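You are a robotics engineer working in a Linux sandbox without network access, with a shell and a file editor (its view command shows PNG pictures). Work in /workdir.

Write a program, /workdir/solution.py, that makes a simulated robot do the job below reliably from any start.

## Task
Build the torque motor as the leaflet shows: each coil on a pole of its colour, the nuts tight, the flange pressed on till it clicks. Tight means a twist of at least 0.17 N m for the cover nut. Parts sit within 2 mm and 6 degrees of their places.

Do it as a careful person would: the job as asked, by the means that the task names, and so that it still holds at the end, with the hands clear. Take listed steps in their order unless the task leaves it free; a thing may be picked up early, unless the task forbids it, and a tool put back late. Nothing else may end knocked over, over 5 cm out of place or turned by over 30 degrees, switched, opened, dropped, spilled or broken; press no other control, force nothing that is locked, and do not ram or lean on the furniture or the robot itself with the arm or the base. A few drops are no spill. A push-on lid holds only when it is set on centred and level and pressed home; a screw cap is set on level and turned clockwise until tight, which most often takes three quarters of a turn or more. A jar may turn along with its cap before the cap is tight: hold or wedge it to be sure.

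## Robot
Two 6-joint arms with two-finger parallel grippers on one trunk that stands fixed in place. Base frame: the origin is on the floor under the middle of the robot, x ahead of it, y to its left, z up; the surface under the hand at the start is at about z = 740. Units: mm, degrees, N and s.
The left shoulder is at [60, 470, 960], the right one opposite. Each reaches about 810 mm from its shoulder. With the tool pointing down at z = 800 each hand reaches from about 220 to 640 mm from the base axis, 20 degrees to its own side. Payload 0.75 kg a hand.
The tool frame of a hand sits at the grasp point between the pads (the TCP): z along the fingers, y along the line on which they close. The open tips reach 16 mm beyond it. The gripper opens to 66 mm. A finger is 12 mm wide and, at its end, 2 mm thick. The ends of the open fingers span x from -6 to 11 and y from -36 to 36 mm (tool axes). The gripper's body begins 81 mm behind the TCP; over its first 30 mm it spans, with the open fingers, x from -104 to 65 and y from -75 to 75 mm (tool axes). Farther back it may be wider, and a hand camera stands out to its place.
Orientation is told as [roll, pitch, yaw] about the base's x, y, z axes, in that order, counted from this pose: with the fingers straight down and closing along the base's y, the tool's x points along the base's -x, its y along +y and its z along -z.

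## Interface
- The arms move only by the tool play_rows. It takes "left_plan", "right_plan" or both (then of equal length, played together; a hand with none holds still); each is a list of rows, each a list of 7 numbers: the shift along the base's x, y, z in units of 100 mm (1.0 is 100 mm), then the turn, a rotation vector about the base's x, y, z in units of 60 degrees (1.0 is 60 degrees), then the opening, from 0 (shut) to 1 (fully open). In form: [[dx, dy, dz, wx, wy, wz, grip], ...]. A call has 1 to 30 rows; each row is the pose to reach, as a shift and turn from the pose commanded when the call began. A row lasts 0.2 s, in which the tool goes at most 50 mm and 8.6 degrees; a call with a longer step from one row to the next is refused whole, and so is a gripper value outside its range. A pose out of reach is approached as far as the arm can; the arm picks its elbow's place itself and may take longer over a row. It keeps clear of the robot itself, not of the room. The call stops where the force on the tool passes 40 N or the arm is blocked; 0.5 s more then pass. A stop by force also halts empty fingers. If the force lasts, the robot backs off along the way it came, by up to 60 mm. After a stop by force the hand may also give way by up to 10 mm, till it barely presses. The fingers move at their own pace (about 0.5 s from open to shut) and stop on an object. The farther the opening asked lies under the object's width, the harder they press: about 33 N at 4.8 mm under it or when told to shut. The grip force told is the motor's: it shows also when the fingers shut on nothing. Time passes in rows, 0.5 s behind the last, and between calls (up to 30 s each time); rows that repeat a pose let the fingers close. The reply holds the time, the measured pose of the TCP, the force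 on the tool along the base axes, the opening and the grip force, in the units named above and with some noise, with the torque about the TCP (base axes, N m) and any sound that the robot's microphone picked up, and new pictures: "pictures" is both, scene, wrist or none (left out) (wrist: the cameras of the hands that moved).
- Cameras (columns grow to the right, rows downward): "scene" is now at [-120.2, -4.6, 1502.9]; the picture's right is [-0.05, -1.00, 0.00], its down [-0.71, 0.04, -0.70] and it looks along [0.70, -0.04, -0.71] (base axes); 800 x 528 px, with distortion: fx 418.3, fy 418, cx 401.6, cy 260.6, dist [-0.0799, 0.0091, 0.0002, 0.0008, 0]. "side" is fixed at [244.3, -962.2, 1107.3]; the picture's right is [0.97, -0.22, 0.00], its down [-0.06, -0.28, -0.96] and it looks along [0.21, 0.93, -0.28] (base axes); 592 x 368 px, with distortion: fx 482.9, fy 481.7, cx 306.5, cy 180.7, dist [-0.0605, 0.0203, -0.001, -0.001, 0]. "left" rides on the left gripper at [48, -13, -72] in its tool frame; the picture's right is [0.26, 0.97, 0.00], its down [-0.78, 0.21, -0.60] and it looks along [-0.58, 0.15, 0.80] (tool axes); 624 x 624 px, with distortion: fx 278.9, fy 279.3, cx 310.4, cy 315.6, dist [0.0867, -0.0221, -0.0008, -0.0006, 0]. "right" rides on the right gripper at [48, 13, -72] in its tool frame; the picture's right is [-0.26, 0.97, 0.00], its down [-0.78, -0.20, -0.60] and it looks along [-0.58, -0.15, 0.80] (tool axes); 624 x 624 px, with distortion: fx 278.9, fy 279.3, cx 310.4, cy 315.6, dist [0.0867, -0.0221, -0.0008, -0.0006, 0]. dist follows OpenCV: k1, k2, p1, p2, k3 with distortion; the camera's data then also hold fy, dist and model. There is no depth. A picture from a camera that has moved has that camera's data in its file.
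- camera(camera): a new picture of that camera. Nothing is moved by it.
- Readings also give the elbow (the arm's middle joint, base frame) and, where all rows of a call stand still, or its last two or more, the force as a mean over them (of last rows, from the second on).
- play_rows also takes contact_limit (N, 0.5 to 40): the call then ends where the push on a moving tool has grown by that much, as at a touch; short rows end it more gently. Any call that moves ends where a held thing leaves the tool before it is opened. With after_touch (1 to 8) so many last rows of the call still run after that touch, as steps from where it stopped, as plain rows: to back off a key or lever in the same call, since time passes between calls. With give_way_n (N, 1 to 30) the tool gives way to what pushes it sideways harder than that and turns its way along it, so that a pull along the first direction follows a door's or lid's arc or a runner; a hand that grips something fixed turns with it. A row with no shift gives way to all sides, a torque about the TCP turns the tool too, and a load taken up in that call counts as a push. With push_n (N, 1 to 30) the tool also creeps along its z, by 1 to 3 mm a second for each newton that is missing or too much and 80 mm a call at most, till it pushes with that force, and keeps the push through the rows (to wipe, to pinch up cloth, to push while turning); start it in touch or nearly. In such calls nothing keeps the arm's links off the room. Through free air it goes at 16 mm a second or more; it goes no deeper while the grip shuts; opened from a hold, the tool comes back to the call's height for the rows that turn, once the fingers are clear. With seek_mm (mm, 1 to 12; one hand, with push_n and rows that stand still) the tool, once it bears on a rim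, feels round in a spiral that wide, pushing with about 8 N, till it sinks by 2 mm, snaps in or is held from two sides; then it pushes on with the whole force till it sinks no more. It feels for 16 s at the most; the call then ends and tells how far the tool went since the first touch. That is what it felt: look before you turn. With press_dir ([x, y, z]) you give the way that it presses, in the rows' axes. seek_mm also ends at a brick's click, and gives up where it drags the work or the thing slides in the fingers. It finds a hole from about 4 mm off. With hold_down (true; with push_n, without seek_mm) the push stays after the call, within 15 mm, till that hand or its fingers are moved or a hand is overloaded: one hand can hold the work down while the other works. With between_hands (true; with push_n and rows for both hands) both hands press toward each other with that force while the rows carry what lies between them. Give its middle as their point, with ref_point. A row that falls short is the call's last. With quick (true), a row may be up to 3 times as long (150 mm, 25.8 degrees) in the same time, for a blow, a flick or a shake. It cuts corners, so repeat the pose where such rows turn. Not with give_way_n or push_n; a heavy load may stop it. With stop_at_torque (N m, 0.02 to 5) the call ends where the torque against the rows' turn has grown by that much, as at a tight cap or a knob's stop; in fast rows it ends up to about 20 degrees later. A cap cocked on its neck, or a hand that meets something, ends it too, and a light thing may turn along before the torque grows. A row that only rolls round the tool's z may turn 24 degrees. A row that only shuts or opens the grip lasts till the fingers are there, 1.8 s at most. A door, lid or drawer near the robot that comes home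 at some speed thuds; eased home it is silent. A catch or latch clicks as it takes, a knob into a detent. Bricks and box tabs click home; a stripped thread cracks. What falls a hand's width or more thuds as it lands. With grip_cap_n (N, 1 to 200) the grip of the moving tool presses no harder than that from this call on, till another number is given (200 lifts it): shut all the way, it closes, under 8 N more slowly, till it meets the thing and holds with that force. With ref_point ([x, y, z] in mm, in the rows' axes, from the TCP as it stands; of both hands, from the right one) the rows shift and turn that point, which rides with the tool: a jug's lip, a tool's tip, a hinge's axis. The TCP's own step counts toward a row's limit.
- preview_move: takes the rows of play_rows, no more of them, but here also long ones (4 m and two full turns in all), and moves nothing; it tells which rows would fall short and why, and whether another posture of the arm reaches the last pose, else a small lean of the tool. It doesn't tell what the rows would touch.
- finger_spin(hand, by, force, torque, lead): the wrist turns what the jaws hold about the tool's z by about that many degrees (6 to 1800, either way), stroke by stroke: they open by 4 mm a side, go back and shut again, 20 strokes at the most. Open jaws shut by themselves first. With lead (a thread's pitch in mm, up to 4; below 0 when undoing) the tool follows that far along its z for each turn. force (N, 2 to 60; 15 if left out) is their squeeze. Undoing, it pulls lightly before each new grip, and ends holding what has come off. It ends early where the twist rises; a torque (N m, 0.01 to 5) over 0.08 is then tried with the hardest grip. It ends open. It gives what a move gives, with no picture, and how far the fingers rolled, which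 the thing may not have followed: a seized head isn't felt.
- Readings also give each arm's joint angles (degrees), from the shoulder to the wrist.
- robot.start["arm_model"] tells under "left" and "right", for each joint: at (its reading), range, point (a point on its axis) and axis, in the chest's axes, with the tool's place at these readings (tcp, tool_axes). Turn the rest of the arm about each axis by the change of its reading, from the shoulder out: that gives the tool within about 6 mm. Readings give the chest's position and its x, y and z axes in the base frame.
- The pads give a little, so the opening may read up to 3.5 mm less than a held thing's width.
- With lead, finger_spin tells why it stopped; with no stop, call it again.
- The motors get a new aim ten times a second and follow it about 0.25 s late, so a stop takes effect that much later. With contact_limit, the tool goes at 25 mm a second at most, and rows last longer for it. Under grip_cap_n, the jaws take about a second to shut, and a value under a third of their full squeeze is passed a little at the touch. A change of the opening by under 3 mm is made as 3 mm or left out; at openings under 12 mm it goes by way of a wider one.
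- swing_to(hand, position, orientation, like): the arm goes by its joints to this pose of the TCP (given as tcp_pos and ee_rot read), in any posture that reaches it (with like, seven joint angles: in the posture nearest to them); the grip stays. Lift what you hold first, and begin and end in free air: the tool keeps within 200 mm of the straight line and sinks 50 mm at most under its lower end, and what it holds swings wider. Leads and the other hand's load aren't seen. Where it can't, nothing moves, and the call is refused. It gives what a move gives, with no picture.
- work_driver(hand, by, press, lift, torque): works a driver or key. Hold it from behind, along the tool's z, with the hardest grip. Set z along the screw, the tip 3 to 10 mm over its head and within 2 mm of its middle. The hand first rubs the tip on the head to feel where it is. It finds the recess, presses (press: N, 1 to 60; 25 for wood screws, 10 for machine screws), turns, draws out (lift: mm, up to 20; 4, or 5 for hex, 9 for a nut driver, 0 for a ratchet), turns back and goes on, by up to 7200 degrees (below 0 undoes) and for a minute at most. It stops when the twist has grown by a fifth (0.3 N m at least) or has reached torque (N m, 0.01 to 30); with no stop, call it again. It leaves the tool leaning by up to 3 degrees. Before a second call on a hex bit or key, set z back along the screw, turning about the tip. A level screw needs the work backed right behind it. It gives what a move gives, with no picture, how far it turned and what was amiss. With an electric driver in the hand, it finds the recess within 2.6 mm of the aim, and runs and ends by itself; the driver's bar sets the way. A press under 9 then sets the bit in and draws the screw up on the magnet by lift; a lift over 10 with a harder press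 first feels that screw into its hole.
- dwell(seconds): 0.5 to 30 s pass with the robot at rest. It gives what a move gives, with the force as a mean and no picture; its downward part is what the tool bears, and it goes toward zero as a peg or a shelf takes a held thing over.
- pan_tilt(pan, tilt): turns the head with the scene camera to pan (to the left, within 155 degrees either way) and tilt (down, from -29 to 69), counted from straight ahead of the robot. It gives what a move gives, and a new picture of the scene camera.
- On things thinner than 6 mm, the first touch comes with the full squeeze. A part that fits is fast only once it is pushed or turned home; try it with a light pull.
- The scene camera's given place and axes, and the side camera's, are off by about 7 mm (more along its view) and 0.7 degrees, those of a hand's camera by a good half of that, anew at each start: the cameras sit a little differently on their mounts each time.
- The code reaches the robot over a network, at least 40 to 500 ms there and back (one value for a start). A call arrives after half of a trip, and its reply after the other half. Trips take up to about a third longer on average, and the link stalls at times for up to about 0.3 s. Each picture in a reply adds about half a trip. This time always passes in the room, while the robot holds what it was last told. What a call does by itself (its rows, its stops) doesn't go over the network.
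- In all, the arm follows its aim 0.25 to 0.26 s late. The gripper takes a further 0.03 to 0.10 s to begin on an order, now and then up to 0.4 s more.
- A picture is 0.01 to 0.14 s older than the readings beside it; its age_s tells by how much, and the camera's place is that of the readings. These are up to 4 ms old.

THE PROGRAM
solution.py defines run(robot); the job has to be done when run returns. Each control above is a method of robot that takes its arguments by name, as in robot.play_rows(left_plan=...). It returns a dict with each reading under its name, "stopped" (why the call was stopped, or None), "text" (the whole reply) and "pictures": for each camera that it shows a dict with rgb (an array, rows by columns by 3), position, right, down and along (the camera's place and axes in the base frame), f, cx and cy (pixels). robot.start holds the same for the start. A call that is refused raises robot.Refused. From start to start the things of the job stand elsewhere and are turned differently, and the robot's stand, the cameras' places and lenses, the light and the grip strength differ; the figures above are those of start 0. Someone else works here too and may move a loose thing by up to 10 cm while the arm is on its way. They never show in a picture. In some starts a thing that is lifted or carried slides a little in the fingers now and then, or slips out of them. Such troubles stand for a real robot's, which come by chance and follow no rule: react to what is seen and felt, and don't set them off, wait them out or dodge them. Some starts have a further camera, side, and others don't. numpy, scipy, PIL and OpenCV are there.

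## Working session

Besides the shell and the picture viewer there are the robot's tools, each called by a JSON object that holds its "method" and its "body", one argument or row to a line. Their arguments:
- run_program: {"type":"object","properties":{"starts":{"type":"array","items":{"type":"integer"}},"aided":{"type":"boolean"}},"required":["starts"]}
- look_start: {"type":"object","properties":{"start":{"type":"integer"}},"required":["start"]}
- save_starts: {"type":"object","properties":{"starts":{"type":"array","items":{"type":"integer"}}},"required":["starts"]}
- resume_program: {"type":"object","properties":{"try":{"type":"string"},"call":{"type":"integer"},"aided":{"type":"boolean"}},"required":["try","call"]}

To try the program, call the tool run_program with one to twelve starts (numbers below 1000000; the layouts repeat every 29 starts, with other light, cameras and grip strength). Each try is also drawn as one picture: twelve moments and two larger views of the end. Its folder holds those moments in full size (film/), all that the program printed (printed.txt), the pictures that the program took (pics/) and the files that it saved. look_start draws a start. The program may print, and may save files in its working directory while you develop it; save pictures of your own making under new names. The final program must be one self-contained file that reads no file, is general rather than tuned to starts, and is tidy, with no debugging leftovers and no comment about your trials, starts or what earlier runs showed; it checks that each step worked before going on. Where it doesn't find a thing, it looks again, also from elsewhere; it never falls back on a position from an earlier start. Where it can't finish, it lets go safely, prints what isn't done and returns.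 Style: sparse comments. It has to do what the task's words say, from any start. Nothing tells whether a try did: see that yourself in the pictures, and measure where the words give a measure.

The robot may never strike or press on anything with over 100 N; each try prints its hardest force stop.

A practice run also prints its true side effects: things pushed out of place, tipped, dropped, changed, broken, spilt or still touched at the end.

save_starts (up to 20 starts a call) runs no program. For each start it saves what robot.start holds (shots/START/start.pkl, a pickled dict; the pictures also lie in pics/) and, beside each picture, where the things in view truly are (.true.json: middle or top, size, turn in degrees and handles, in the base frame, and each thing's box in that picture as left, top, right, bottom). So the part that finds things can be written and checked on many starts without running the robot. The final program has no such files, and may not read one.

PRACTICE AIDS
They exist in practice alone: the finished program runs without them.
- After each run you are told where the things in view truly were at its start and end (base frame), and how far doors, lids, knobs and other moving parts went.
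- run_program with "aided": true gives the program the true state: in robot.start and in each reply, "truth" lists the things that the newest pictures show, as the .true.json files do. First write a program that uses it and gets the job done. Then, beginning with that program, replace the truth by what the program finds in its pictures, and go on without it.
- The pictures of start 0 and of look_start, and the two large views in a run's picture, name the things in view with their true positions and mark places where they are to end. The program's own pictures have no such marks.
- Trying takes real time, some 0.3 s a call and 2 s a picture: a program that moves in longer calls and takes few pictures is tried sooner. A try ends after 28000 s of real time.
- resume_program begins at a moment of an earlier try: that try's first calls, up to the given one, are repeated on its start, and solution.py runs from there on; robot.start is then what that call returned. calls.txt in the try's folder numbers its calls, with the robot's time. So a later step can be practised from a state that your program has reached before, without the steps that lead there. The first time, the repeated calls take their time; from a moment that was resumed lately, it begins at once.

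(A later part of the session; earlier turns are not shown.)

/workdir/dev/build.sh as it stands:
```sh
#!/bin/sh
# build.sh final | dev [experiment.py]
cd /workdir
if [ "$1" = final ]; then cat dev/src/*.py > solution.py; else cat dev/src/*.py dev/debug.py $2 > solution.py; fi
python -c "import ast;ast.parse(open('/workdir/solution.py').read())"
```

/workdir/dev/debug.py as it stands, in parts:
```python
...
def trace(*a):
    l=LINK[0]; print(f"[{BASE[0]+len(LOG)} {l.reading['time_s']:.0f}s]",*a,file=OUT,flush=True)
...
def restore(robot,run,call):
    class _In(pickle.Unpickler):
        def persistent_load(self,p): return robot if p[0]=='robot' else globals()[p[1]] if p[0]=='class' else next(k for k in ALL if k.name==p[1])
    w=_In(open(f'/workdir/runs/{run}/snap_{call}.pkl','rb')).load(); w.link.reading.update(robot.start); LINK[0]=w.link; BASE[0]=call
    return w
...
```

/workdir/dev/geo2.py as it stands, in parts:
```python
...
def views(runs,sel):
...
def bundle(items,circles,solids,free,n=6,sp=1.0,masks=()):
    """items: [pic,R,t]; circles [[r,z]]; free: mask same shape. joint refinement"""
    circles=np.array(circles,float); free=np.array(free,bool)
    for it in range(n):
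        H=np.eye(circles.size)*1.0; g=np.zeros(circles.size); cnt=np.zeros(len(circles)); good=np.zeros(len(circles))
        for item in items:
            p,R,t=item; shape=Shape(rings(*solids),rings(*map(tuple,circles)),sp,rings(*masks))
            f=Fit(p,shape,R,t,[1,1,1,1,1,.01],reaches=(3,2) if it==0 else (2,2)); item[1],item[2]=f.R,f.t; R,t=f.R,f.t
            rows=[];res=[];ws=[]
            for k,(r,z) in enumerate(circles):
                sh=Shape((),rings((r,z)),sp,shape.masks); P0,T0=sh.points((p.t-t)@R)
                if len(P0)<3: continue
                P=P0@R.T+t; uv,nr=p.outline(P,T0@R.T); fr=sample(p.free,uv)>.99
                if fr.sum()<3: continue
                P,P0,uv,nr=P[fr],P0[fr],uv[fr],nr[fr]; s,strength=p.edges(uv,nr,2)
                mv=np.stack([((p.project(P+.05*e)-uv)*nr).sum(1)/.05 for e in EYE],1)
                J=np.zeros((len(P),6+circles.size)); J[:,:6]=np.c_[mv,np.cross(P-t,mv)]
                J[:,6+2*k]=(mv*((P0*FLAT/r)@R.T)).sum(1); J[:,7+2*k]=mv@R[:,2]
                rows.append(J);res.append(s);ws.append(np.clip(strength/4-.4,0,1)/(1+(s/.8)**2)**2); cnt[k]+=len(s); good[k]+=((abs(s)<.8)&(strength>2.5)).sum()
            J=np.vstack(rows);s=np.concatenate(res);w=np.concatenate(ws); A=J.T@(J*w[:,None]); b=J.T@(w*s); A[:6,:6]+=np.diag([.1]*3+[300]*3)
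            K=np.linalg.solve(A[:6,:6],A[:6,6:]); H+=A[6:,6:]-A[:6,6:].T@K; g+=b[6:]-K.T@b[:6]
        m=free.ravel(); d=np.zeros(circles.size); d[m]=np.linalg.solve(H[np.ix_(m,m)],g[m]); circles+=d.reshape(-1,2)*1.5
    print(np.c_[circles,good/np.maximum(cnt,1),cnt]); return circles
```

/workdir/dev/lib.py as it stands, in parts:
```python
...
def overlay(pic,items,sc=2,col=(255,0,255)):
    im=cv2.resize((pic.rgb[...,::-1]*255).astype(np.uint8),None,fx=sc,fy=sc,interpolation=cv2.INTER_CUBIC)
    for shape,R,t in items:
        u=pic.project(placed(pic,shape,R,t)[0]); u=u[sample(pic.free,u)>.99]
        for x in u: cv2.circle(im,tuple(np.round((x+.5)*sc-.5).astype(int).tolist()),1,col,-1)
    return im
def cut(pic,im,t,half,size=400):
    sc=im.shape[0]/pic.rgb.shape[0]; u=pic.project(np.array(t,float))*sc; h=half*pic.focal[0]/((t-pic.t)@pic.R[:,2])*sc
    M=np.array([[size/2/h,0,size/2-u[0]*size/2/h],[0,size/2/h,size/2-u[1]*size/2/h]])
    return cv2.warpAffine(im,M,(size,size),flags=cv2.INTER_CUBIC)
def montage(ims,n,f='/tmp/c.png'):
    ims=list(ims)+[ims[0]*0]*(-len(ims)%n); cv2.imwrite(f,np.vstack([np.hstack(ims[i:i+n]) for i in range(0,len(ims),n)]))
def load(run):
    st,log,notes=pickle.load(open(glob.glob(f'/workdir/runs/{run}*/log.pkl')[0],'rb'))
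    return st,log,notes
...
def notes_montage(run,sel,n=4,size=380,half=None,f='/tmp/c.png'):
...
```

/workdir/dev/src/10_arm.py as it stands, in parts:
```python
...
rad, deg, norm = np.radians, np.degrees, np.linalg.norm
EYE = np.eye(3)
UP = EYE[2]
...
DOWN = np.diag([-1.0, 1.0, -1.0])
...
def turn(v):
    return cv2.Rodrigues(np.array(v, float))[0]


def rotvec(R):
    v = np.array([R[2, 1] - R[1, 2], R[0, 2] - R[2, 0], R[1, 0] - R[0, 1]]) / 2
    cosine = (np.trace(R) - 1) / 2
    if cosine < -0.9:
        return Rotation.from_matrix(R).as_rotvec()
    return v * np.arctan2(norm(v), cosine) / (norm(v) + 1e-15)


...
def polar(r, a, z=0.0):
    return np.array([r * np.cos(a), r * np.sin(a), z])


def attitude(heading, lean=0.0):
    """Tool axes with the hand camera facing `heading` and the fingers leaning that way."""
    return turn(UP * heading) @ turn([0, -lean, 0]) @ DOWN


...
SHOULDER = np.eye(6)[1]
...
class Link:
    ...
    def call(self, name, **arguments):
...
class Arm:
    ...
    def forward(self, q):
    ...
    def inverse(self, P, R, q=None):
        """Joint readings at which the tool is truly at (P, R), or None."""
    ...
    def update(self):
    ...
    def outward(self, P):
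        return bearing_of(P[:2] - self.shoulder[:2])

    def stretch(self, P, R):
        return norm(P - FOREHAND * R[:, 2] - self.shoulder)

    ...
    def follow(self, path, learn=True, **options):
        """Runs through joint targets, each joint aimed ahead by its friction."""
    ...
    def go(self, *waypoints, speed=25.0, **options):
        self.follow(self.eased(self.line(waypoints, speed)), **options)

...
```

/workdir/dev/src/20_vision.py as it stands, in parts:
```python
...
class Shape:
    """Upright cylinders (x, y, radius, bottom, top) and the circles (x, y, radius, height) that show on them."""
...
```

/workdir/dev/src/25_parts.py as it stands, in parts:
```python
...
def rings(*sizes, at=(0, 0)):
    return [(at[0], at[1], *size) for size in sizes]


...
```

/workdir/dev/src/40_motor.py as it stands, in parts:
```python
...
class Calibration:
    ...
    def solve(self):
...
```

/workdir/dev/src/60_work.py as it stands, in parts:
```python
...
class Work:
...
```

```bash
cd /workdir; cat > /tmp/b.py <<'E'
exec(open('/workdir/dev/lib.py').read())
import types
out=[]
for run in ('019_start2','019_start13','019_start7','019_start19'):
    st,log,notes=load(run); w=Work(types.SimpleNamespace(start=st)); aim=[None,None]; lastq=[None,None]
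    for i,(name,kw,r,arms) in enumerate(log):
        for k,h in enumerate(w.hands):
            s=h.side; q=arms[k][0]
            if name=='swing_to' and kw['hand']==s: aim[k]=(np.array(kw['position']),Rotation.from_euler('xyz',kw['orientation'],degrees=True).as_matrix()@DOWN)
            if s+'_plan' in kw and aim[k] is not None and not r['stopped']:
                row=np.array(kw[s+'_plan'][-1]); aim[k]=(aim[k][0]+row[:3]*100,turn(rad(row[3:6]*60))@aim[k][1])
                qc=q.copy()
                for _ in range(6):
                    P,R,J=h.forward(qc); qc=qc+np.linalg.solve(J.T@J+1e-6*np.eye(6),J.T@np.r_[aim[k][0]-P,rotvec(aim[k][1]@R.T)])
                P,R,J=h.forward(q); tau=J.T@np.r_[np.array(r[s+'_force']),np.array(r[s+'_ft_torque'])*1000]/1000
                if lastq[k] is not None and q[1]<lastq[k][1]-rad(.3) and len(kw[s+'_plan'])<8 or abs(q[1]-qc[1])>rad(5):
                    out.append((-J[2,1],deg(q[1]-qc[1]),tau[1],r[s+'_opening'],deg(q[1]),deg(q[1]-lastq[k][1]),run[9:],s,i))
            lastq[k]=q
out.sort()
for o in out[::4]+[o for o in out if 40<o[3]<43 or o[0]>690]: print('lever %.0f lag %.2f tau %.1f open %.0f q %.0f dq %.1f'%o[:6],*o[6:])
E
python /tmp/b.py
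```

```text
lever 261 lag 2.01 tau 2.9 open 29 q 10 dq -4.8 13 left 125
lever 359 lag 2.38 tau 3.6 open 29 q 22 dq -3.4 13 left 36
lever 409 lag 2.31 tau 2.0 open 29 q 29 dq -3.2 2 left 101
lever 422 lag 2.39 tau -0.2 open 66 q 9 dq -5.5 7 left 15
lever 466 lag 2.50 tau 4.1 open 35 q 27 dq -3.8 13 left 155
lever 490 lag 2.41 tau 4.7 open 29 q 38 dq -2.8 2 left 273
lever 499 lag 2.85 tau 4.0 open 35 q 39 dq -2.8 7 left 91
lever 517 lag 2.97 tau 3.5 open 35 q 43 dq -2.6 13 left 80
lever 539 lag 2.94 tau 4.0 open 35 q 49 dq -2.4 13 left 98
lever 548 lag 3.11 tau 4.3 open 29 q 48 dq -2.2 13 left 65
lever 555 lag 3.18 tau 3.1 open 35 q 55 dq -1.9 7 left 181
lever 565 lag 2.90 tau 5.0 open 24 q 45 dq -2.4 7 right 325
lever 583 lag 3.20 tau 3.6 open 29 q 55 dq -0.9 2 left 75
lever 585 lag 3.04 tau 1.8 open 35 q 56 dq -2.3 2 left 89
lever 587 lag 3.45 tau 5.0 open 29 q 58 dq -1.8 2 left 59
lever 602 lag 3.08 tau 3.0 open 31 q 45 dq -2.8 7 right 216
lever 613 lag 2.93 tau 4.6 open 30 q 49 dq -1.7 7 right 336
lever 624 lag 3.24 tau 4.9 open 29 q 54 dq -2.3 13 left 144
lever 657 lag 3.12 tau 4.9 open 66 q 50 dq -4.9 13 right 25
lever 681 lag 3.30 tau 4.8 open 61 q 56 dq -1.8 7 right 316
lever 684 lag 3.23 tau 5.2 open 37 q 57 dq -2.4 7 right 230
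lever 686 lag 3.30 tau 2.6 open 29 q 60 dq -2.8 19 right 38
lever 708 lag 3.08 tau 1.3 open 29 q 60 dq -1.2 19 left 74
lever 710 lag 3.30 tau 1.4 open 29 q 60 dq -1.1 19 left 110
lever 372 lag 2.26 tau 3.5 open 42 q 16 dq -5.4 7 right 237
lever 462 lag 2.28 tau 0.9 open 42 q 37 dq -0.4 2 left 32
lever 620 lag 3.95 tau 6.4 open 41 q 58 dq -1.8 2 left 312
lever 634 lag 6.03 tau 9.8 open 42 q 59 dq -0.0 13 left 187
lever 686 lag 3.59 tau 1.2 open 42 q 60 dq -1.5 19 right 35
lever 707 lag 3.56 tau 4.9 open 29 q 60 dq -0.5 19 left 104
lever 707 lag 3.00 tau 5.9 open 29 q 60 dq -0.6 19 left 82
lever 707 lag 3.14 tau 1.0 open 29 q 60 dq -0.9 19 left 88
lever 708 lag 3.08 tau 1.3 open 29 q 60 dq -1.2 19 left 74
lever 708 lag 3.01 tau 0.3 open 29 q 60 dq -1.8 19 left 98
lever 709 lag 3.69 tau 5.9 open 30 q 56 dq -2.0 7 right 525
lever 709 lag 2.97 tau 4.5 open 29 q 60 dq -1.0 19 left 67
lever 710 lag 3.30 tau 1.4 open 29 q 60 dq -1.1 19 left 110
lever 710 lag 3.69 tau 4.0 open 24 q 58 dq -0.6 7 right 516
```

```bash
cd /workdir; sed -n '183,190p' runs/019_start13/calls.txt | cut -c1-200; cat > /tmp/exp.py <<'E'
def experiment(robot):
    L=LINK[0]
    def p(tag):
        r=L.reading; trace(tag,r['left_tcp_pos'],r['left_force'],r['left_ft_torque'],r['left_joint angles'],r['left_opening'])
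    p('start')
    def mv(rows):
        L.call('play_rows',left_plan=[[x/100,y/100,z/100,0,0,0,0] for x,y,z in rows],pictures='none')
    for k in range(3):
        mv([(0,0,0)]*3); p('wait')
    for k in range(5):
        mv([(0,0,8)]); p('up8')
    for k in range(3):
        mv([(0,0,0)]*3); p('wait')
    mv([(-10*k/3,17*k/3,0) for k in range(1,7)]); p('in')
    mv([(-10*k/3,17*k/3,0) for k in range(1,7)]); p('in')
    mv([(0,0,8)]); p('up8')
    mv([(0,0,8)]); p('up8')
E
dev/build.sh dev /tmp/exp.py
```

```text
183 281.9 s play_rows
184 282.7 s play_rows
185 283.5 s play_rows
186 284.5 s play_rows
187 285.5 s play_rows
188 286.8 s play_rows
189 288.3 s play_rows
```

{"method": "resume_program", "body": {
  "try": "019_start13",
  "call": 188
}}

```text
start 13: the program ran to its end; ended at 304 s after 15 calls; force stops 1, the hardest at 40 N; side effects: motor rotor is still touched; picture: runs/020_start13/film.png
truly, at the start (base frame, mm): motor stator middle [453.0, 175.0, 776.0], turned -98.0 degrees; red coil middle [400.0, 359.0, 752.0], turned -177.0 degrees; yellow coil middle [461.0, 587.0, 752.0], turned -100.0 degrees; blue coil middle [295.0, 366.0, 752.0], turned 9.0 degrees; red coil middle [599.0, 376.0, 752.0], turned -124.0 degrees; yellow coil middle [320.0, 308.0, 752.0], turned 180.0 degrees; blue coil middle [611.0, 177.0, 752.0], turned -25.0 degrees; ball bearing middle [598.0, 268.0, 745.0], turned -33.0 degrees; magnet rotor middle [386.0, -79.0, 761.0], turned -50.0 degrees; motor cover middle [622.0, -111.0, 750.0], turned -174.0 degrees; output flange middle [545.0, 521.0, 747.0], turned -119.0 degrees; cover nut middle [367.0, 308.0, 749.0], turned -176.0 degrees; cover nut middle [328.0, 57.0, 749.0], turned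 -56.0 degrees; cover nut middle [530.0, 49.0, 749.0], turned 158.0 degrees; green plug middle [430.0, -318.0, 747.0], turned 1.0 degrees; orange plug middle [480.0, -348.0, 747.0], turned 1.0 degrees
truly, at the end (base frame, mm): motor stator middle [453.0, 175.0, 776.0], turned -98.0 degrees; red coil middle [459.0, 220.0, 768.0], turned 143.0 degrees; yellow coil middle [417.0, 203.0, 768.0], turned -130.0 degrees; blue coil middle [495.0, 193.0, 768.0], turned -30.0 degrees; red coil middle [447.0, 129.0, 768.0], turned -38.0 degrees; yellow coil middle [489.0, 147.0, 768.0], turned -150.0 degrees; blue coil middle [411.0, 157.0, 768.0], turned -65.0 degrees; ball bearing middle [453.0, 175.0, 789.0], turned -23.0 degrees; magnet rotor middle [338.0, 4.0, 775.0], turned -51.0 degrees; motor cover middle [622.0, -111.0, 750.0], turned -174.0 degrees; output flange middle [545.0, 521.0, 747.0], turned -119.0 degrees; cover nut middle [367.0, 308.0, 749.0], turned -176.0 degrees; cover nut middle [321.0, 72.0, 749.0], turned -62.0 degrees; cover nut middle [530.0, 49.0, 749.0], turned 158.0 degrees; blue plug middle [380.0, -448.0, 747.0], turned 1.0 degrees; yellow plug middle [330.0, -418.0, 747.0], turned 1.0 degrees
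```

```bash
cd /workdir; cut -c1-200 runs/020_start13/out.txt
```

```text
[0 287s] start [383.3, -74.7, 770.6] [6.3, -10.6, -19.1] [-0.31, -0.17, 0.0] [60.3, 59.3, 0.0, 50.7, -4.0, 51.7, -1.8] 41.6
[1 288s] wait [383.4, -75.2, 771.9] [7.0, -11.5, -18.9] [-0.35, -0.19, -0.03] [60.3, 59.2, 0.0, 50.6, -4.0, 51.8, -1.8] 41.6
[2 289s] wait [383.4, -75.5, 773.0] [7.6, -12.6, -18.1] [-0.32, -0.14, -0.03] [60.3, 59.1, 0.0, 50.5, -4.0, 51.8, -1.8] 41.6
[3 290s] wait [383.9, -75.9, 773.9] [8.1, -14.4, -18.6] [-0.32, -0.13, -0.04] [60.3, 59.1, 0.0, 50.5, -4.1, 51.9, -1.8] 41.6
[4 291s] up8 [382.8, -74.0, 773.7] [11.9, -18.9, -21.4] [-0.34, -0.19, -0.05] [60.3, 59.0, 0.0, 50.4, -4.1, 52.6, -1.8] 41.6
[5 292s] up8 [382.5, -73.3, 776.0] [13.7, -23.4, -22.8] [-0.32, -0.22, -0.04] [60.3, 59.0, 0.0, 49.9, -4.1, 53.7, -1.8] 41.6
[6 293s] up8 [382.3, -72.4, 778.3] [13.1, -23.4, -24.3] [-0.3, -0.25, -0.02] [60.3, 59.0, 0.0, 49.3, -4.1, 54.9, -1.8] 41.6
[7 294s] STOPPED stopped in row 1 (left hand): the force on the tool passed its limit at 40 N (the readings are from after the stop); the commanded
[7 294s] up8 [381.9, -71.7, 781.6] [-6.3, 11.0, -1.7] [-0.3, -0.27, 0.04] [60.3, 58.9, 0.0, 48.7, -3.9, 56.1, -1.9] 41.6
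[8 295s] up8 [381.2, -69.8, 781.0] [3.0, -3.6, -3.3] [0.2, 0.14, 0.02] [60.3, 58.9, 0.0, 48.7, -4.0, 56.7, -1.9] 41.6
[9 296s] wait [381.3, -69.7, 780.8] [4.3, -4.3, -3.1] [0.16, 0.1, 0.0] [60.3, 59.0, 0.0, 48.7, -4.1, 56.7, -1.9] 41.6
[10 297s] wait [381.2, -69.6, 780.7] [2.4, -3.7, -2.8] [0.17, 0.16, 0.0] [60.3, 59.0, 0.0, 48.7, -4.1, 56.7, -1.9] 41.6
[11 299s] wait [381.1, -69.6, 780.6] [2.5, -3.8, -3.1] [0.14, 0.13, 0.01] [60.3, 59.0, 0.0, 48.7, -4.1, 56.6, -1.9] 41.6
[12 300s] in [360.0, -32.6, 769.2] [12.7, -21.0, -10.1] [0.15, 0.3, 0.05] [60.3, 50.8, 0.0, 67.2, -4.6, 47.4, -0.7] 41.6
[13 302s] in [340.0, 2.6, 770.0] [12.2, -17.7, -11.5] [0.35, 0.24, 0.05] [60.3, 43.6, 0.0, 81.6, -5.2, 40.5, 0.1] 41.6
[14 303s] up8 [339.6, 2.5, 775.2] [7.4, -12.7, -13.9] [-0.3, -0.19, -0.07] [60.4, 43.0, 0.0, 81.8, -5.3, 40.9, 0.1] 41.6
[15 304s] up8 [339.1, 3.0, 782.8] [5.0, -8.8, -13.8] [-0.31, -0.23, -0.05] [60.4, 42.1, 0.0, 81.8, -5.2, 42.0, 0.1] 41.6
[15 304s] real time 22 cpu 1 MB 82
```

```bash
cd /workdir; cat > /tmp/exp.py <<'E'
def probe(h,tag,items):
    for r,z,lean in items:
        a=h.outward(h.P); R=attitude(a,rad(lean)); P=np.r_[h.shoulder[:2],0]+polar(r,a,z)
        q=h.inverse(P,R)
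        if q is None: trace('no',r,z,lean); continue
        try:
            h.follow(list(np.linspace(h.q,q,8)[1:]),learn=False)
            h.follow([h.q+SHOULDER*rad(1)],learn=False); q0=h.q.copy(); t0=h.J.T@np.r_[h.link.reading[h.side+'_force'],h.torque*1000]/1000
            out=[]
            for d in (1.5,3.0):
                h.follow([q0-SHOULDER*rad(d)]*2,learn=False); t1=h.J.T@np.r_[h.link.reading[h.side+'_force'],h.torque*1000]/1000
                out+=[round(deg(q0[1]-h.q[1]),2),round(t1[1],1)]
            trace(tag,r,z,lean,'q',deg(q0[[1,2,4]]),'tau down',t0[[1,2,4]],'up',out)
        except Stopped: trace(tag,r,z,lean,'stopped')
def experiment(robot):
    w=restore(robot,'019_start13',177); h=w.hands[0]; h.update(); h.aim=None; h.load=2.2; h.grip=0.0
    R=h.R; P=h.P.copy(); a=h.outward(P)
    h.go((P-polar(25,a)+5*UP,R),learn=False); h.go((P-polar(30,a)+40*UP,R),learn=False); h.go((P-polar(60,a)+100*UP,R),learn=False)
    probe(h,'rotor',[(400,860,10),(500,860,10),(550,860,10),(580,860,10),(600,860,22),(620,860,22),(640,860,22),(660,860,34),(690,860,40),(600,900,22),(400,860,10)])
    h=w.hands[1]; h.update(); h.aim=None; w.hands[0].go((np.array([330,470,900.]),attitude(0,0.1)))
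    h.go((np.array([400,-330,900.]),attitude(0.3,0.1)))
    probe(h,'empty',[(400,880,10),(500,880,10),(580,880,10),(640,880,22),(690,880,40),(720,880,45),(745,880,50),(770,920,65)])
E
dev/build.sh dev /tmp/exp.py
```

```text
(no output)
```

{"method": "resume_program", "body": {
  "try": "019_start13",
  "call": 188
}}

```text
start 13: the program ran to its end; ended at 341 s after 44 calls; force stops 6, the hardest at 40 N; side effects: motor rotor is still touched; picture: runs/021_start13/film.png
truly, at the start (base frame, mm): motor stator middle [453.0, 175.0, 776.0], turned -98.0 degrees; red coil middle [400.0, 359.0, 752.0], turned -177.0 degrees; yellow coil middle [461.0, 587.0, 752.0], turned -100.0 degrees; blue coil middle [295.0, 366.0, 752.0], turned 9.0 degrees; red coil middle [599.0, 376.0, 752.0], turned -124.0 degrees; yellow coil middle [320.0, 308.0, 752.0], turned 180.0 degrees; blue coil middle [611.0, 177.0, 752.0], turned -25.0 degrees; ball bearing middle [598.0, 268.0, 745.0], turned -33.0 degrees; magnet rotor middle [386.0, -79.0, 761.0], turned -50.0 degrees; motor cover middle [622.0, -111.0, 750.0], turned -174.0 degrees; output flange middle [545.0, 521.0, 747.0], turned -119.0 degrees; cover nut middle [367.0, 308.0, 749.0], turned -176.0 degrees; cover nut middle [328.0, 57.0, 749.0], turned -56.0 degrees; cover nut middle [530.0, 49.0, 749.0], turned 158.0 degrees; green plug middle [430.0, -318.0, 747.0], turned 1.0 degrees; orange plug middle [480.0, -348.0, 747.0], turned 1.0 degrees
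truly, at the end (base frame, mm): motor stator middle [453.0, 175.0, 776.0], turned -98.0 degrees; red coil middle [459.0, 220.0, 768.0], turned 143.0 degrees; yellow coil middle [417.0, 203.0, 768.0], turned -130.0 degrees; blue coil middle [495.0, 193.0, 768.0], turned -30.0 degrees; red coil middle [447.0, 129.0, 768.0], turned -38.0 degrees; yellow coil middle [489.0, 147.0, 768.0], turned -150.0 degrees; blue coil middle [411.0, 157.0, 768.0], turned -65.0 degrees; ball bearing middle [453.0, 175.0, 789.0], turned -23.0 degrees; magnet rotor middle [378.0, -31.0, 762.0], turned -47.0 degrees; motor cover middle [622.0, -111.0, 750.0], turned -174.0 degrees; output flange middle [545.0, 521.0, 747.0], turned -119.0 degrees; cover nut middle [367.0, 308.0, 749.0], turned -176.0 degrees; cover nut middle [328.0, 57.0, 749.0], turned -56.0 degrees; cover nut middle [530.0, 49.0, 749.0], turned 158.0 degrees; blue plug middle [380.0, -448.0, 747.0], turned 1.0 degrees; yellow plug middle [330.0, -418.0, 747.0], turned 1.0 degrees
Traceback (most recent call last):
  File "solution.py", line 218, in follow
    self.play(aims, **options)
    ~~~~~~~~~^^^^^^^^^^^^^^^^^
  File "solution.py", line 209, in play
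    raise Stopped(stopped)
<run_path>.Stopped: stopped in row 3 (left hand): the force on the tool passed its limit at 40 N (the readings are from after the stop); the commanded pose is now the measured one
```

```bash
cd /workdir; cut -c1-200 runs/021_start13/out.txt
```

```text
[185 297s] rotor 400 860 10 q [ 14.29 114.1   44.2 ] tau down [1.16 3.51 1.58] up [np.float64(0.66), np.float64(3.1), np.float64(2.27), np.float64(2.4)]
[189 302s] rotor 500 860 10 q [29.79 88.64 53.51] tau down [0.09 0.84 0.65] up [np.float64(0.26), np.float64(3.8), np.float64(2.11), np.float64(2.5)]
[193 307s] rotor 550 860 10 q [38.64 72.42 60.79] tau down [-0.56 -0.36  0.19] up [np.float64(0.22), np.float64(3.6), np.float64(2.24), np.float64(3.5)]
[197 312s] rotor 580 860 10 q [45.56 59.9  66.7 ] tau down [3.81 6.48 3.96] up [np.float64(0.26), np.float64(1.1), np.float64(1.9), np.float64(6.1)]
[201 317s] rotor 600 860 22 q [41.91 69.25 49.23] tau down [-0.85 -1.   -0.24] up [np.float64(0.25), np.float64(5.0), np.float64(1.92), np.float64(4.7)]
[205 322s] rotor 620 860 22 q [45.81 60.77 53.09] tau down [-1.37 -1.36 -0.4 ] up [np.float64(0.6), np.float64(5.5), np.float64(1.97), np.float64(3.1)]
[208 326s] STOPPED stopped in row 3 (left hand): the force on the tool passed its limit at 40 N (the readings are from after the stop); the commanded
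[208 326s] rotor 640 860 22 stopped
[210 329s] STOPPED stopped in row 5 (left hand): the force on the tool passed its limit at 40 N (the readings are from after the stop); the commanded
[210 329s] rotor 660 860 34 stopped
[215 335s] STOPPED stopped in row 2 (left hand): the force on the tool passed its limit at 40 N (the readings are from after the stop); the commanded
[215 335s] rotor 690 860 40 stopped
[217 337s] STOPPED stopped in row 3 (left hand): the force on the tool passed its limit at 40 N (the readings are from after the stop); the commanded
[217 337s] rotor 600 900 22 stopped
[219 339s] STOPPED stopped in row 3 (left hand): the force on the tool passed its limit at 40 N (the readings are from after the stop); the commanded
[219 339s] rotor 400 860 10 stopped
[221 341s] STOPPED stopped in row 3 (left hand): the force on the tool passed its limit at 40 N (the readings are from after the stop); the commanded
Traceback (most recent call last):
  File "solution.py", line 1402, in run
    try: (globals().get('experiment') or _run)(robot)
         ~~~~~~~~~~~~~~~~~~~~~~~~~~~~~~~~~~~~~^^^^^^^
  File "solution.py", line 1426, in experiment
    h=w.hands[1]; h.update(); h.aim=None; w.hands[0].go((np.array([330,470,900.]),attitude(0,0.1)))
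                                          ~~~~~~~~~~~~~^^^^^^^^^^^^^^^^^^^^^^^^^^^^^^^^^^^^^^^^^^^^
  File "solution.py", line 242, in go
    self.follow(self.eased(self.line(waypoints, speed)), **options)
    ~~~~~~~~~~~^^^^^^^^^^^^^^^^^^^^^^^^^^^^^^^^^^^^^^^^^^^^^^^^^^^^
  File "solution.py", line 218, in follow
    self.play(aims, **options)
    ~~~~~~~~~^^^^^^^^^^^^^^^^^
  File "solution.py", line 209, in play
    raise Stopped(stopped)
<run_path>.Stopped: stopped in row 3 (left hand): the force on the tool passed its limit at 40 N (the readings are from after the stop); the commanded pose is now the measured one
[221 341s] real time 62 cpu 1 MB 85
```

```bash
cd /workdir; cat > dev/lag.py <<'E'
exec(open('/workdir/dev/lib.py').read())
import types
def gravity(h,q):
    # ViperX masses
    s,e,p=q[1],q[2],q[4]
    R,t,pts=EYE,np.zeros(3),[]
    for a,pp,ang in zip(h.axes,h.points,q-h.zero):
        pts.append(R@pp+t); R=R@turn(a*ang); t=pts[-1]-R@pp
    P,Rt,J=h.forward(q); W=P-200*Rt[:,2]; S=h.shoulder; E=pts[2]
    hz=lambda x:norm((x-S)[:2])
    return 9.81e-3*(0.79*0.72*hz(E)+0.32*hz(E+(W-E)*.35)+0.41*hz(E+(W-E)*.84)+0.115*hz(W+47*Rt[:,2])+0.67*hz(W+112*Rt[:,2])+0.17*hz(W+150*Rt[:,2]))
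def lags(run,st0=None):
    st,log,notes=load(run); w=Work(types.SimpleNamespace(start=st0 or st)); aim=[None,None]; lastq=[None,None]
    for i,(name,kw,r,arms) in enumerate(log):
        for k,h in enumerate(w.hands):
            if not arms: continue
            s=h.side; q=arms[k][0]
            if name=='swing_to' and kw['hand']==s: aim[k]=(np.array(kw['position']),Rotation.from_euler('xyz',kw['orientation'],degrees=True).as_matrix()@DOWN)
            if s+'_plan' in kw and r['stopped']: aim[k]=None; print(i,'stop',r[s+'_tcp_pos'],deg(q)[[1,2,4]],np.array(kw[s+'_plan'])[:3,:3].ravel()*100) if lags.verbose else 0
            if s+'_plan' in kw and aim[k] is not None:
                row=np.array(kw[s+'_plan'][-1]); aim[k]=(aim[k][0]+row[:3]*100,turn(rad(row[3:6]*60))@aim[k][1])
                qc=q.copy()
                for _ in range(6):
                    P,R,J=h.forward(qc); qc=qc+np.linalg.solve(J.T@J+1e-6*np.eye(6),J.T@np.r_[aim[k][0]-P,rotvec(aim[k][1]@R.T)])
                P,R,J=h.forward(q); tau=J.T@np.r_[np.array(r[s+'_force']),np.array(r[s+'_ft_torque'])*1000]/1000
                if lastq[k] is not None: yield dict(i=i,side=s,lever=-J[2,1],lag=deg(q-qc),dq=deg(q-lastq[k]),q=deg(q),tau=tau,open=r[s+'_opening'],n=len(kw[s+'_plan']),g=gravity(h,q),z=P[2],F=np.array(r[s+'_force']),stretch=h.stretch(P,R))
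            lastq[k]=q
lags.verbose=False
E
cat > /tmp/b.py <<'E'
exec(open('/workdir/dev/lag.py').read())
st0=load('019_start13')[0]; lags.verbose=True
for d in lags('021_start13',st0): print(d['i'],d['n'],'lever %.0f g %.1f'%(d['lever'],d['g']),'lag',d['lag'][[1,2,4]],'dq',d['dq'][[1,2,4]],'tau',d['tau'][[1,2,4]],'F',d['F'],'z %.0f'%d['z'])
lags.verbose=False
D=[d for d in lags('019_start13') if d['side']=='left' and d['z']>790 and d['open']>28]
for sgn in (1,-1):
    X=[d for d in D if d['dq'][1]*sgn>.4 and d['n']<6]; A=np.array([[1,d['g']] for d in X]); b=np.array([d['lag'][1] for d in X]); c=np.linalg.lstsq(A,b,rcond=None)[0]; print(sgn,len(X),c,(A@c-b).std())
E
python /tmp/b.py
```

```text
1 3 lever 606 g 10.1 lag [4.02 0.21 0.28] dq [-6.03 12.36 -5.73] tau [ 2.56 -4.33 -3.97] F [ 13.5 -23.5 -12. ] z 770
2 3 lever 601 g 10.0 lag [ 3.88  0.44 -0.07] dq [-4.56  1.72  2.88] tau [ 3.29 -3.38 -3.99] F [ 10.5 -20.2 -12. ] z 805
3 4 lever 573 g 9.3 lag [ 3.71  0.28 -0.14] dq [-11.11   8.4    2.44] tau [ 2.53 -4.22 -4.22] F [ 10.7 -20.9  -8.8] z 866
4 7 lever 395 g 6.3 lag [ 2.92 -0.49  0.65] dq [-23.92  40.75  -7.06] tau [ 2.09 -3.19 -2.36] F [  7.4 -13.3  -8.2] z 858
5 1 lever 393 g 6.3 lag [0.29 0.46 0.19] dq [0.75 0.13 0.03] tau [1.16 3.53 1.58] F [-4.3  8.  -1.1] z 852
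6 2 lever 394 g 6.3 lag [2.39 0.38 0.24] dq [-0.66  0.03  0.07] tau [ 3.   -0.68 -1.17] F [ 4.9 -7.6 -9.1] z 856
7 2 lever 397 g 6.2 lag [2.29 0.39 0.2 ] dq [-1.61 -0.01 -0.06] tau [ 2.33 -1.32 -1.28] F [ 4.8 -8.7 -7.1] z 868
8 7 lever 494 g 8.2 lag [ 0.6   1.26 -0.57] dq [ 16.83 -25.31   9.27] tau [2.94 6.39 3.11] F [-8.9 15.  -3.2] z 858
9 1 lever 493 g 8.2 lag [0.74 0.22 0.18] dq [ 0.93 -0.17  0.02] tau [0.1  0.85 0.66] F [-1.1  2.4  0.7] z 851
10 2 lever 494 g 8.2 lag [3.15 0.37 0.15] dq [-0.26 -0.03 -0.02] tau [ 3.77 -0.49 -1.53] F [ 4.3 -9.4 -9.4] z 853
11 2 lever 497 g 8.2 lag [ 2.81  0.58 -0.11] dq [-1.84  0.19 -0.28] tau [ 2.49 -1.64 -1.81] F [  5.7 -10.6  -6.6] z 868
12 7 lever 544 g 9.2 lag [ 0.49  1.5  -0.61] dq [ 10.19 -16.31   7.51] tau [3.8 7.3 4. ] F [-10.4  19.1  -3.7] z 859
13 1 lever 542 g 9.2 lag [0.7  0.34 0.23] dq [ 0.76 -0.07  0.06] tau [-0.55 -0.35  0.19] F [-0.1 -1.1  1.6] z 852
14 2 lever 543 g 9.2 lag [ 3.37  0.44 -0.01] dq [-0.22  0.02 -0.19] tau [ 3.57 -1.35 -2.44] F [  7.3 -12.   -9.2] z 854
15 2 lever 546 g 9.1 lag [ 2.86  0.54 -0.02] dq [-2.02  0.09 -0.02] tau [ 3.47  0.57 -1.15] F [ 2.7 -4.7 -7.9] z 873
16 7 lever 574 g 9.8 lag [ 0.51  1.52 -0.6 ] dq [  8.07 -12.33   5.82] tau [4.9  7.82 4.54] F [-11.2  21.6  -5. ] z 860
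17 1 lever 573 g 9.8 lag [1.12 0.13 0.47] dq [ 1.1 -0.3  0.3] tau [3.83 6.51 3.96] F [-10.   18.2  -3.1] z 850
18 2 lever 573 g 9.8 lag [ 3.44  0.58 -0.1 ] dq [-0.26  0.14 -0.28] tau [ 1.   -5.01 -4.73] F [ 13.7 -22.4  -6.2] z 852
19 2 lever 576 g 9.7 lag [3.32 0.48 0.19] dq [-1.63 -0.11  0.28] tau [6.03 3.66 0.42] F [ -0.7   1.6 -10.7] z 869
20 7 lever 593 g 9.6 lag [3.73 0.33 0.45] dq [ -2.19   9.06 -17.2 ] tau [ 2.87 -4.15 -3.87] F [ 13.5 -22.6  -8.8] z 853
21 1 lever 592 g 9.6 lag [ 0.51  0.73 -0.02] dq [ 0.44  0.26 -0.27] tau [-0.85 -1.01 -0.24] F [ 0.6 -3.1  1.6] z 848
22 3 lever 592 g 9.6 lag [3.53 0.46 0.26] dq [-0.25 -0.03 -0.01] tau [ 4.95  1.57 -0.49] F [ 1.7 -5.7 -9.5] z 850
23 2 lever 596 g 9.6 lag [3.36 0.5  0.2 ] dq [-1.68  0.02 -0.08] tau [ 4.69  1.73 -0.37] F [ 2.2 -3.8 -8.9] z 868
24 7 lever 614 g 10.0 lag [ 0.62  1.43 -0.23] dq [ 5.19 -8.25  3.87] tau [4.84 8.08 4.7 ] F [-13.4  21.8  -4.3] z 859
25 1 lever 614 g 10.0 lag [0.76 0.27 0.34] dq [ 0.63 -0.22  0.08] tau [-1.37 -1.36 -0.4 ] F [ 1.3 -3.3  2.3] z 854
26 3 lever 614 g 10.0 lag [3.26 0.78 0.12] dq [-0.6   0.27 -0.16] tau [ 5.42  2.59 -0.03] F [ 0.6 -2.1 -9.7] z 859
27 2 lever 617 g 10.0 lag [3.39 0.77 0.08] dq [-1.38 -0.01 -0.05] tau [ 2.98 -1.17 -1.83] F [  7.4 -12.8  -6.2] z 874
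28 7 lever 635 g 10.4 lag [1.12 0.75 0.16] dq [  7.06 -10.77   5.28] tau [5.47 8.46 5.44] F [-14.8  25.4  -4.5] z 859
29 1 lever 634 g 10.4 lag [0.93 0.47 0.35] dq [ 0.75 -0.03  0.09] tau [1.39 2.93 2.29] F [-5.4  9.4  0.1] z 850
30 stop [388.1, -71.5, 848.5] [51.59 50.67 57.96] [ 1.39 -2.23 23.77  2.77 -4.46 47.55  2.17 -3.43 33.66]
32 stop [389.6, -75.4, 832.6] [51.37 54.99 50.81] [  0.96  -4.56  12.81   2.39  -7.83  14.1    3.7  -10.96  15.56]
34 7 lever 684 g 10.6 lag [0.82 1.27 0.97] dq [  0.25  -0.75 -15.28] tau [3.41 6.65 4.43] F [-11.4  21.6  -0.6] z 858
35 1 lever 683 g 10.7 lag [1.07 0.57 0.28] dq [ 0.76 -0.01 -0.11] tau [2.44 4.08 2.26] F [-8.  13.1 -1.6] z 850
36 3 lever 682 g 10.7 lag [4.15 0.46 0.68] dq [ 0.04 -0.13  0.28] tau [8.6  5.24 1.42] F [ -0.7   1.1 -12.9] z 849
37 stop [411.7, -115.5, 850.3] [52.36 54.7  35.3 ] [-0.55 -1.66 31.61  0.65 -1.12 18.33]
39 stop [402.5, -97.9, 829.4] [52.22 56.91 38.91] [ -5.37  10.46  17.34 -10.97  21.21  22.23 -16.85  32.41  27.2 ]
41 stop [385.2, -66.8, 796.3] [50.72 64.44 39.42] [-14.99  26.03  15.35 -31.77  55.04  17.73 -50.15  86.78  19.08]
43 stop [375.8, -31.5, 766.6] [49.17 72.72 37.18] [-0.9  23.58 13.55 -3.73 47.63 15.57 -6.5  71.71 17.69]
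1 19 [0.07 0.02] 0.12200835824175646
-1 10 [0.91 0.21] 0.10155027738774508
```

```bash
cd /workdir
cat > /tmp/b.py <<'E'
exec(open('/workdir/dev/lib.py').read())
L=pickle.load(open('dev/layouts.pkl','rb'))
def T(d,z,lean,load):
    p=d-11*np.sin(lean); w=p-200*np.sin(lean); h=z+211*np.cos(lean)-960; s=np.hypot(w,h)
    if s>597: return np.nan
    E=306*np.cos(np.arctan2(h,w)+np.arccos((306**2+s*s-300**2)/(2*306*s)))
    return 9.81e-3*(.843*E+.882*w+.53*p)+load*d/1000
def dist(t): return [np.hypot(t[0]-60,t[1]-y) for y in (470,-470)]
for s in range(29):
    o=f'{s:2d}'
    for name,z,load in (('motor stator',740+44+22+12,2.4),('magnet rotor',762,2.4),('motor cover',754,1.0),('output flange',749,.8)):
        t=[x for x in L[s] if x['name']==name][0]['centre']; d=dist(t); k=int(np.argmin(d))
        o+=f' | {name[-6:]} {"LR"[k]} {d[k]:.0f} ({max(d):.0f}) '+' '.join('%4.1f'%T(d[k],z,rad(l),load) for l in ((16,34,50) if load>2 else (45,)))
    print(o)
E
python /tmp/b.py
```

```text
 0 | stator R 564 (682) 10.6  9.9  9.5 |  rotor R 341 (790)  6.2  5.7  5.7 |  cover R 507 (937)  8.0 | flange R 690 (796) 11.2
 1 | stator R 591 (729) 11.2 10.4 10.0 |  rotor R 304 (817)  5.5  5.0  5.1 |  cover R 452 (985)  7.1 | flange L 645 (919) 10.4
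 2 | stator L 546 (712) 10.2  9.5  9.1 |  rotor R 466 (620)  8.8  8.1  7.9 |  cover R 534 (837)  8.5 | flange L 294 (942)  4.6
 3 | stator L 560 (725) 10.5  9.8  9.4 |  rotor R 356 (793)  6.5  6.0  5.9 |  cover R 541 (838)  8.6 | flange L 587 (925)  9.4
 4 | stator R 576 (678) 10.9 10.1  9.7 |  rotor R 280 (894)  5.0  4.6  4.8 |  cover R 490 (932)  7.7 | flange L 691 (747) 11.2
 5 | stator R 607 (665) 11.5 10.8 10.3 |  rotor R 318 (824)  5.7  5.3  5.3 |  cover R 510 (893)  8.1 | flange L 476 (899)  7.4
 6 | stator R 632 (782) 12.1 11.3 10.8 |  rotor R 375 (829)  6.9  6.4  6.2 |  cover R 592 (1048)  9.5 | flange L 721 (780) 11.7
 7 | stator L 540 (687) 10.1  9.4  9.0 |  rotor R 373 (695)  6.9  6.3  6.2 |  cover R 511 (863)  8.1 | flange L 494 (877)  7.7
 8 | stator R 578 (658) 10.9 10.2  9.7 |  rotor R 297 (826)  5.3  4.9  5.1 |  cover R 482 (933)  7.6 | flange L 561 (887)  8.9
 9 | stator R 610 (781) 11.6 10.8 10.4 |  rotor R 324 (772)  5.9  5.4  5.4 |  cover R 495 (970)  7.8 | flange L 646 (967) 10.4
10 | stator R 539 (716) 10.1  9.3  8.9 |  rotor R 306 (886)  5.5  5.1  5.2 |  cover R 526 (1033)  8.4 | flange L 609 (695)  9.7
11 | stator R 650 (694) 12.5 11.7 11.2 |  rotor R 362 (858)  6.6  6.1  6.0 |  cover R 528 (962)  8.4 | flange L 485 (808)  7.6
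12 | stator L 632 (661) 12.1 11.3 10.8 |  rotor R 335 (821)  6.1  5.6  5.6 |  cover R 592 (993)  9.5 | flange L 436 (841)  6.8
13 | stator L 491 (755)  9.1  8.3  8.0 |  rotor R 509 (638)  9.6  9.0  8.7 |  cover R 667 (808) 10.9 | flange L 488 (1103)  7.6
14 | stator L 657 (680)  nan 11.8 11.3 |  rotor R 324 (768)  5.9  5.4  5.4 |  cover R 551 (848)  8.8 | flange L 531 (982)  8.4
15 | stator R 672 (739)  nan 12.1 11.6 |  rotor R 406 (814)  7.5  7.0  6.8 |  cover R 569 (926)  9.1 | flange L 491 (746)  7.7
16 | stator R 556 (646) 10.4  9.7  9.3 |  rotor R 348 (829)  6.3  5.8  5.8 |  cover R 543 (1016)  8.7 | flange L 390 (799)  6.0
17 | stator R 518 (734)  9.6  8.9  8.5 |  rotor R 272 (918)  4.8  4.5  4.7 |  cover R 485 (984)  7.6 | flange R 626 (821) 10.0
18 | stator L 563 (754) 10.6  9.8  9.4 |  rotor R 454 (641)  8.5  7.9  7.7 |  cover R 562 (771)  9.0 | flange L 587 (925)  9.4
19 | stator R 518 (753)  9.6  8.9  8.5 |  rotor R 309 (927)  5.6  5.1  5.2 |  cover R 489 (959)  7.7 | flange L 510 (799)  8.0
20 | stator L 617 (652) 11.7 11.0 10.5 |  rotor R 360 (777)  6.6  6.1  6.0 |  cover R 570 (827)  9.1 | flange L 486 (947)  7.6
21 | stator L 626 (714) 11.9 11.2 10.7 |  rotor R 403 (768)  7.5  6.9  6.7 |  cover R 610 (825)  9.9 | flange L 494 (994)  7.7
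22 | stator R 685 (773)  nan 12.4 11.9 |  rotor R 443 (766)  8.3  7.7  7.4 |  cover R 576 (930)  9.3 | flange L 541 (739)  8.6
23 | stator R 599 (638) 11.4 10.6 10.2 |  rotor R 362 (843)  6.6  6.1  6.0 |  cover R 551 (964)  8.8 | flange L 382 (812)  5.9
24 | stator R 495 (789)  9.1  8.4  8.1 |  rotor R 306 (1002)  5.5  5.1  5.2 |  cover R 482 (1005)  7.6 | flange L 596 (810)  9.5
25 | stator R 692 (697)  nan 12.5 12.0 |  rotor R 428 (826)  8.0  7.4  7.2 |  cover R 642 (942) 10.4 | flange L 582 (964)  9.3
26 | stator R 549 (785) 10.3  9.6  9.2 |  rotor R 346 (915)  6.3  5.8  5.8 |  cover R 624 (1139) 10.1 | flange L 640 (927) 10.3
27 | stator L 643 (646) 12.3 11.5 11.1 |  rotor R 415 (769)  7.7  7.1  7.0 |  cover R 575 (874)  9.2 | flange L 536 (975)  8.5
28 | stator L 604 (637) 11.5 10.7 10.3 |  rotor R 321 (811)  5.8  5.3  5.4 |  cover R 508 (970)  8.1 | flange L 400 (714)  6.2
```

```bash
cd /workdir; cat > /tmp/a.py <<'E'
exec(open('/workdir/dev/lib.py').read())
notes_montage('019_start7',lambda i,t:('nut' in t and i in(320,328,338,341,406,416,424,501)) or ('flange' in t and i in (595,)) or (t in('held motor cover','held magnet rotor','held ball bearing') and i in (219,240,265)),n=4,size=330)
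E
python /tmp/a.py
```

```text
(no output)
```

View /tmp/c.png

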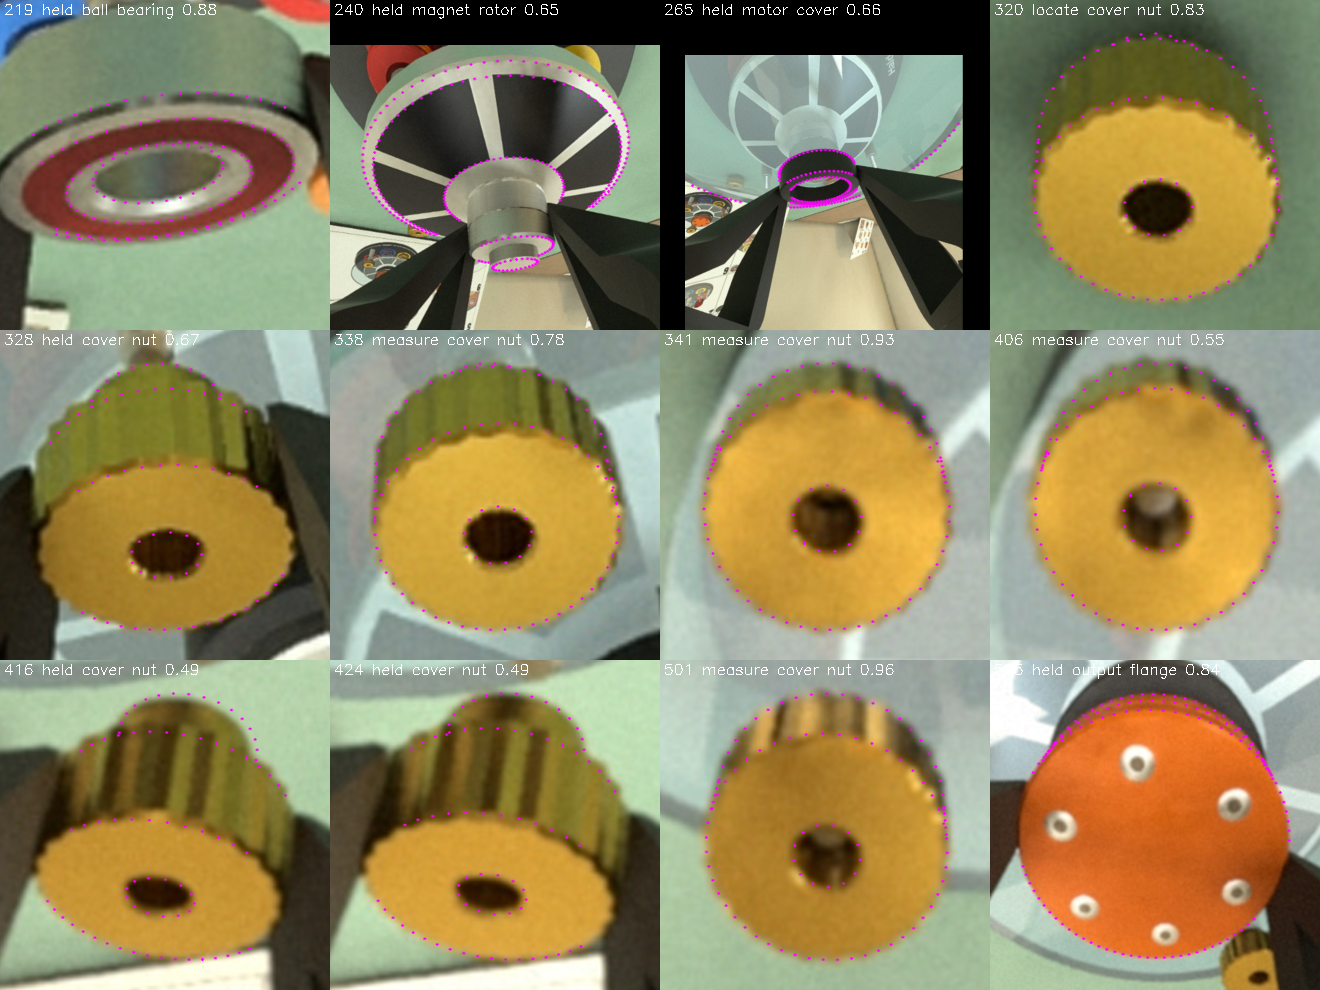

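```bash
cd /workdir; python - <<'E'
import re
s=open('dev/geo2.py').read()
s=s.replace("p,R,t=item; shape","p,R,t,doubt=item; shape").replace("[1,1,1,1,1,.01],reaches","doubt,reaches").replace("np.diag([.1]*3+[300]*3)","np.diag(1/np.r_[doubt[:3],rad(doubt[3:])]**2*.3)")
open('dev/geo2.py','w').write(s)
E
cat > /tmp/a.py <<'E'
exec(open('/workdir/dev/geo2.py').read())
import json
print([(t['name'],t['size']) for t in pickle.load(open('dev/layouts.pkl','rb'))[7] if t['name'] in('cover nut','output flange','ball bearing','magnet rotor','motor cover')][:6])
items=[]
for run,i,tag,p,R,t,r in views(['019_start7'],lambda t:'nut' in t):
    p.rgb=None; p.grain=p.blurred=None
    if tag.startswith('locate'): t=t+(p.t-t)*(739.6-t[2])/(p.t-t)[2]; items.append([p,EYE,t,[1,1,.01,.01,.01,.01]])
    elif tag.startswith('held'): items.append([p,EYE,t,[1,1,1,.3,.3,.01]])
    else: z=740.2+(61.3 if i in(406,501,586) else 67.6); t=t+(p.t-t)*(z-t[2])/(p.t-t)[2]; items.append([p,EYE,t,[1,1,.01,.3,.3,.01]])
c=[(12.1,18),(3.3,18),(12.1,8.5),(7.4,0.3)]
c=bundle(items,c,[(12.1,8.5,18),(7.4,0,8.5)],[(1,0),(1,1),(1,1),(1,1)],n=12)
sh=Shape(rings((c[0][0],c[2][1],18),(c[3][0],0,c[2][1])),rings(*map(tuple,c)),1.2)
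ims=[]
for p,R,t,d in items:
    p.rgb=cv2.cvtColor(p.lab,cv2.COLOR_Lab2RGB); ims.append(cut(p,overlay(p,[(sh,R,t)],4),t+10*UP,18,260))
montage(ims[:15],5)
E
python /tmp/a.py
```

```text
[('ball bearing', [32.0, 32.0, 10.0]), ('magnet rotor', [116.0, 116.0, 43.0]), ('motor cover', [164.0, 164.0, 20.0]), ('output flange', [54.0, 54.0, 15.0]), ('cover nut', [25.0, 25.0, 19.0]), ('cover nut', [25.0, 25.0, 19.0])]
[[  12.15   18.      0.83 1133.  ]
 [   3.16   18.17    0.84  323.  ]
 [  12.12    7.99    0.82  564.  ]
 [   7.47   -0.02    0.89  201.  ]]
```

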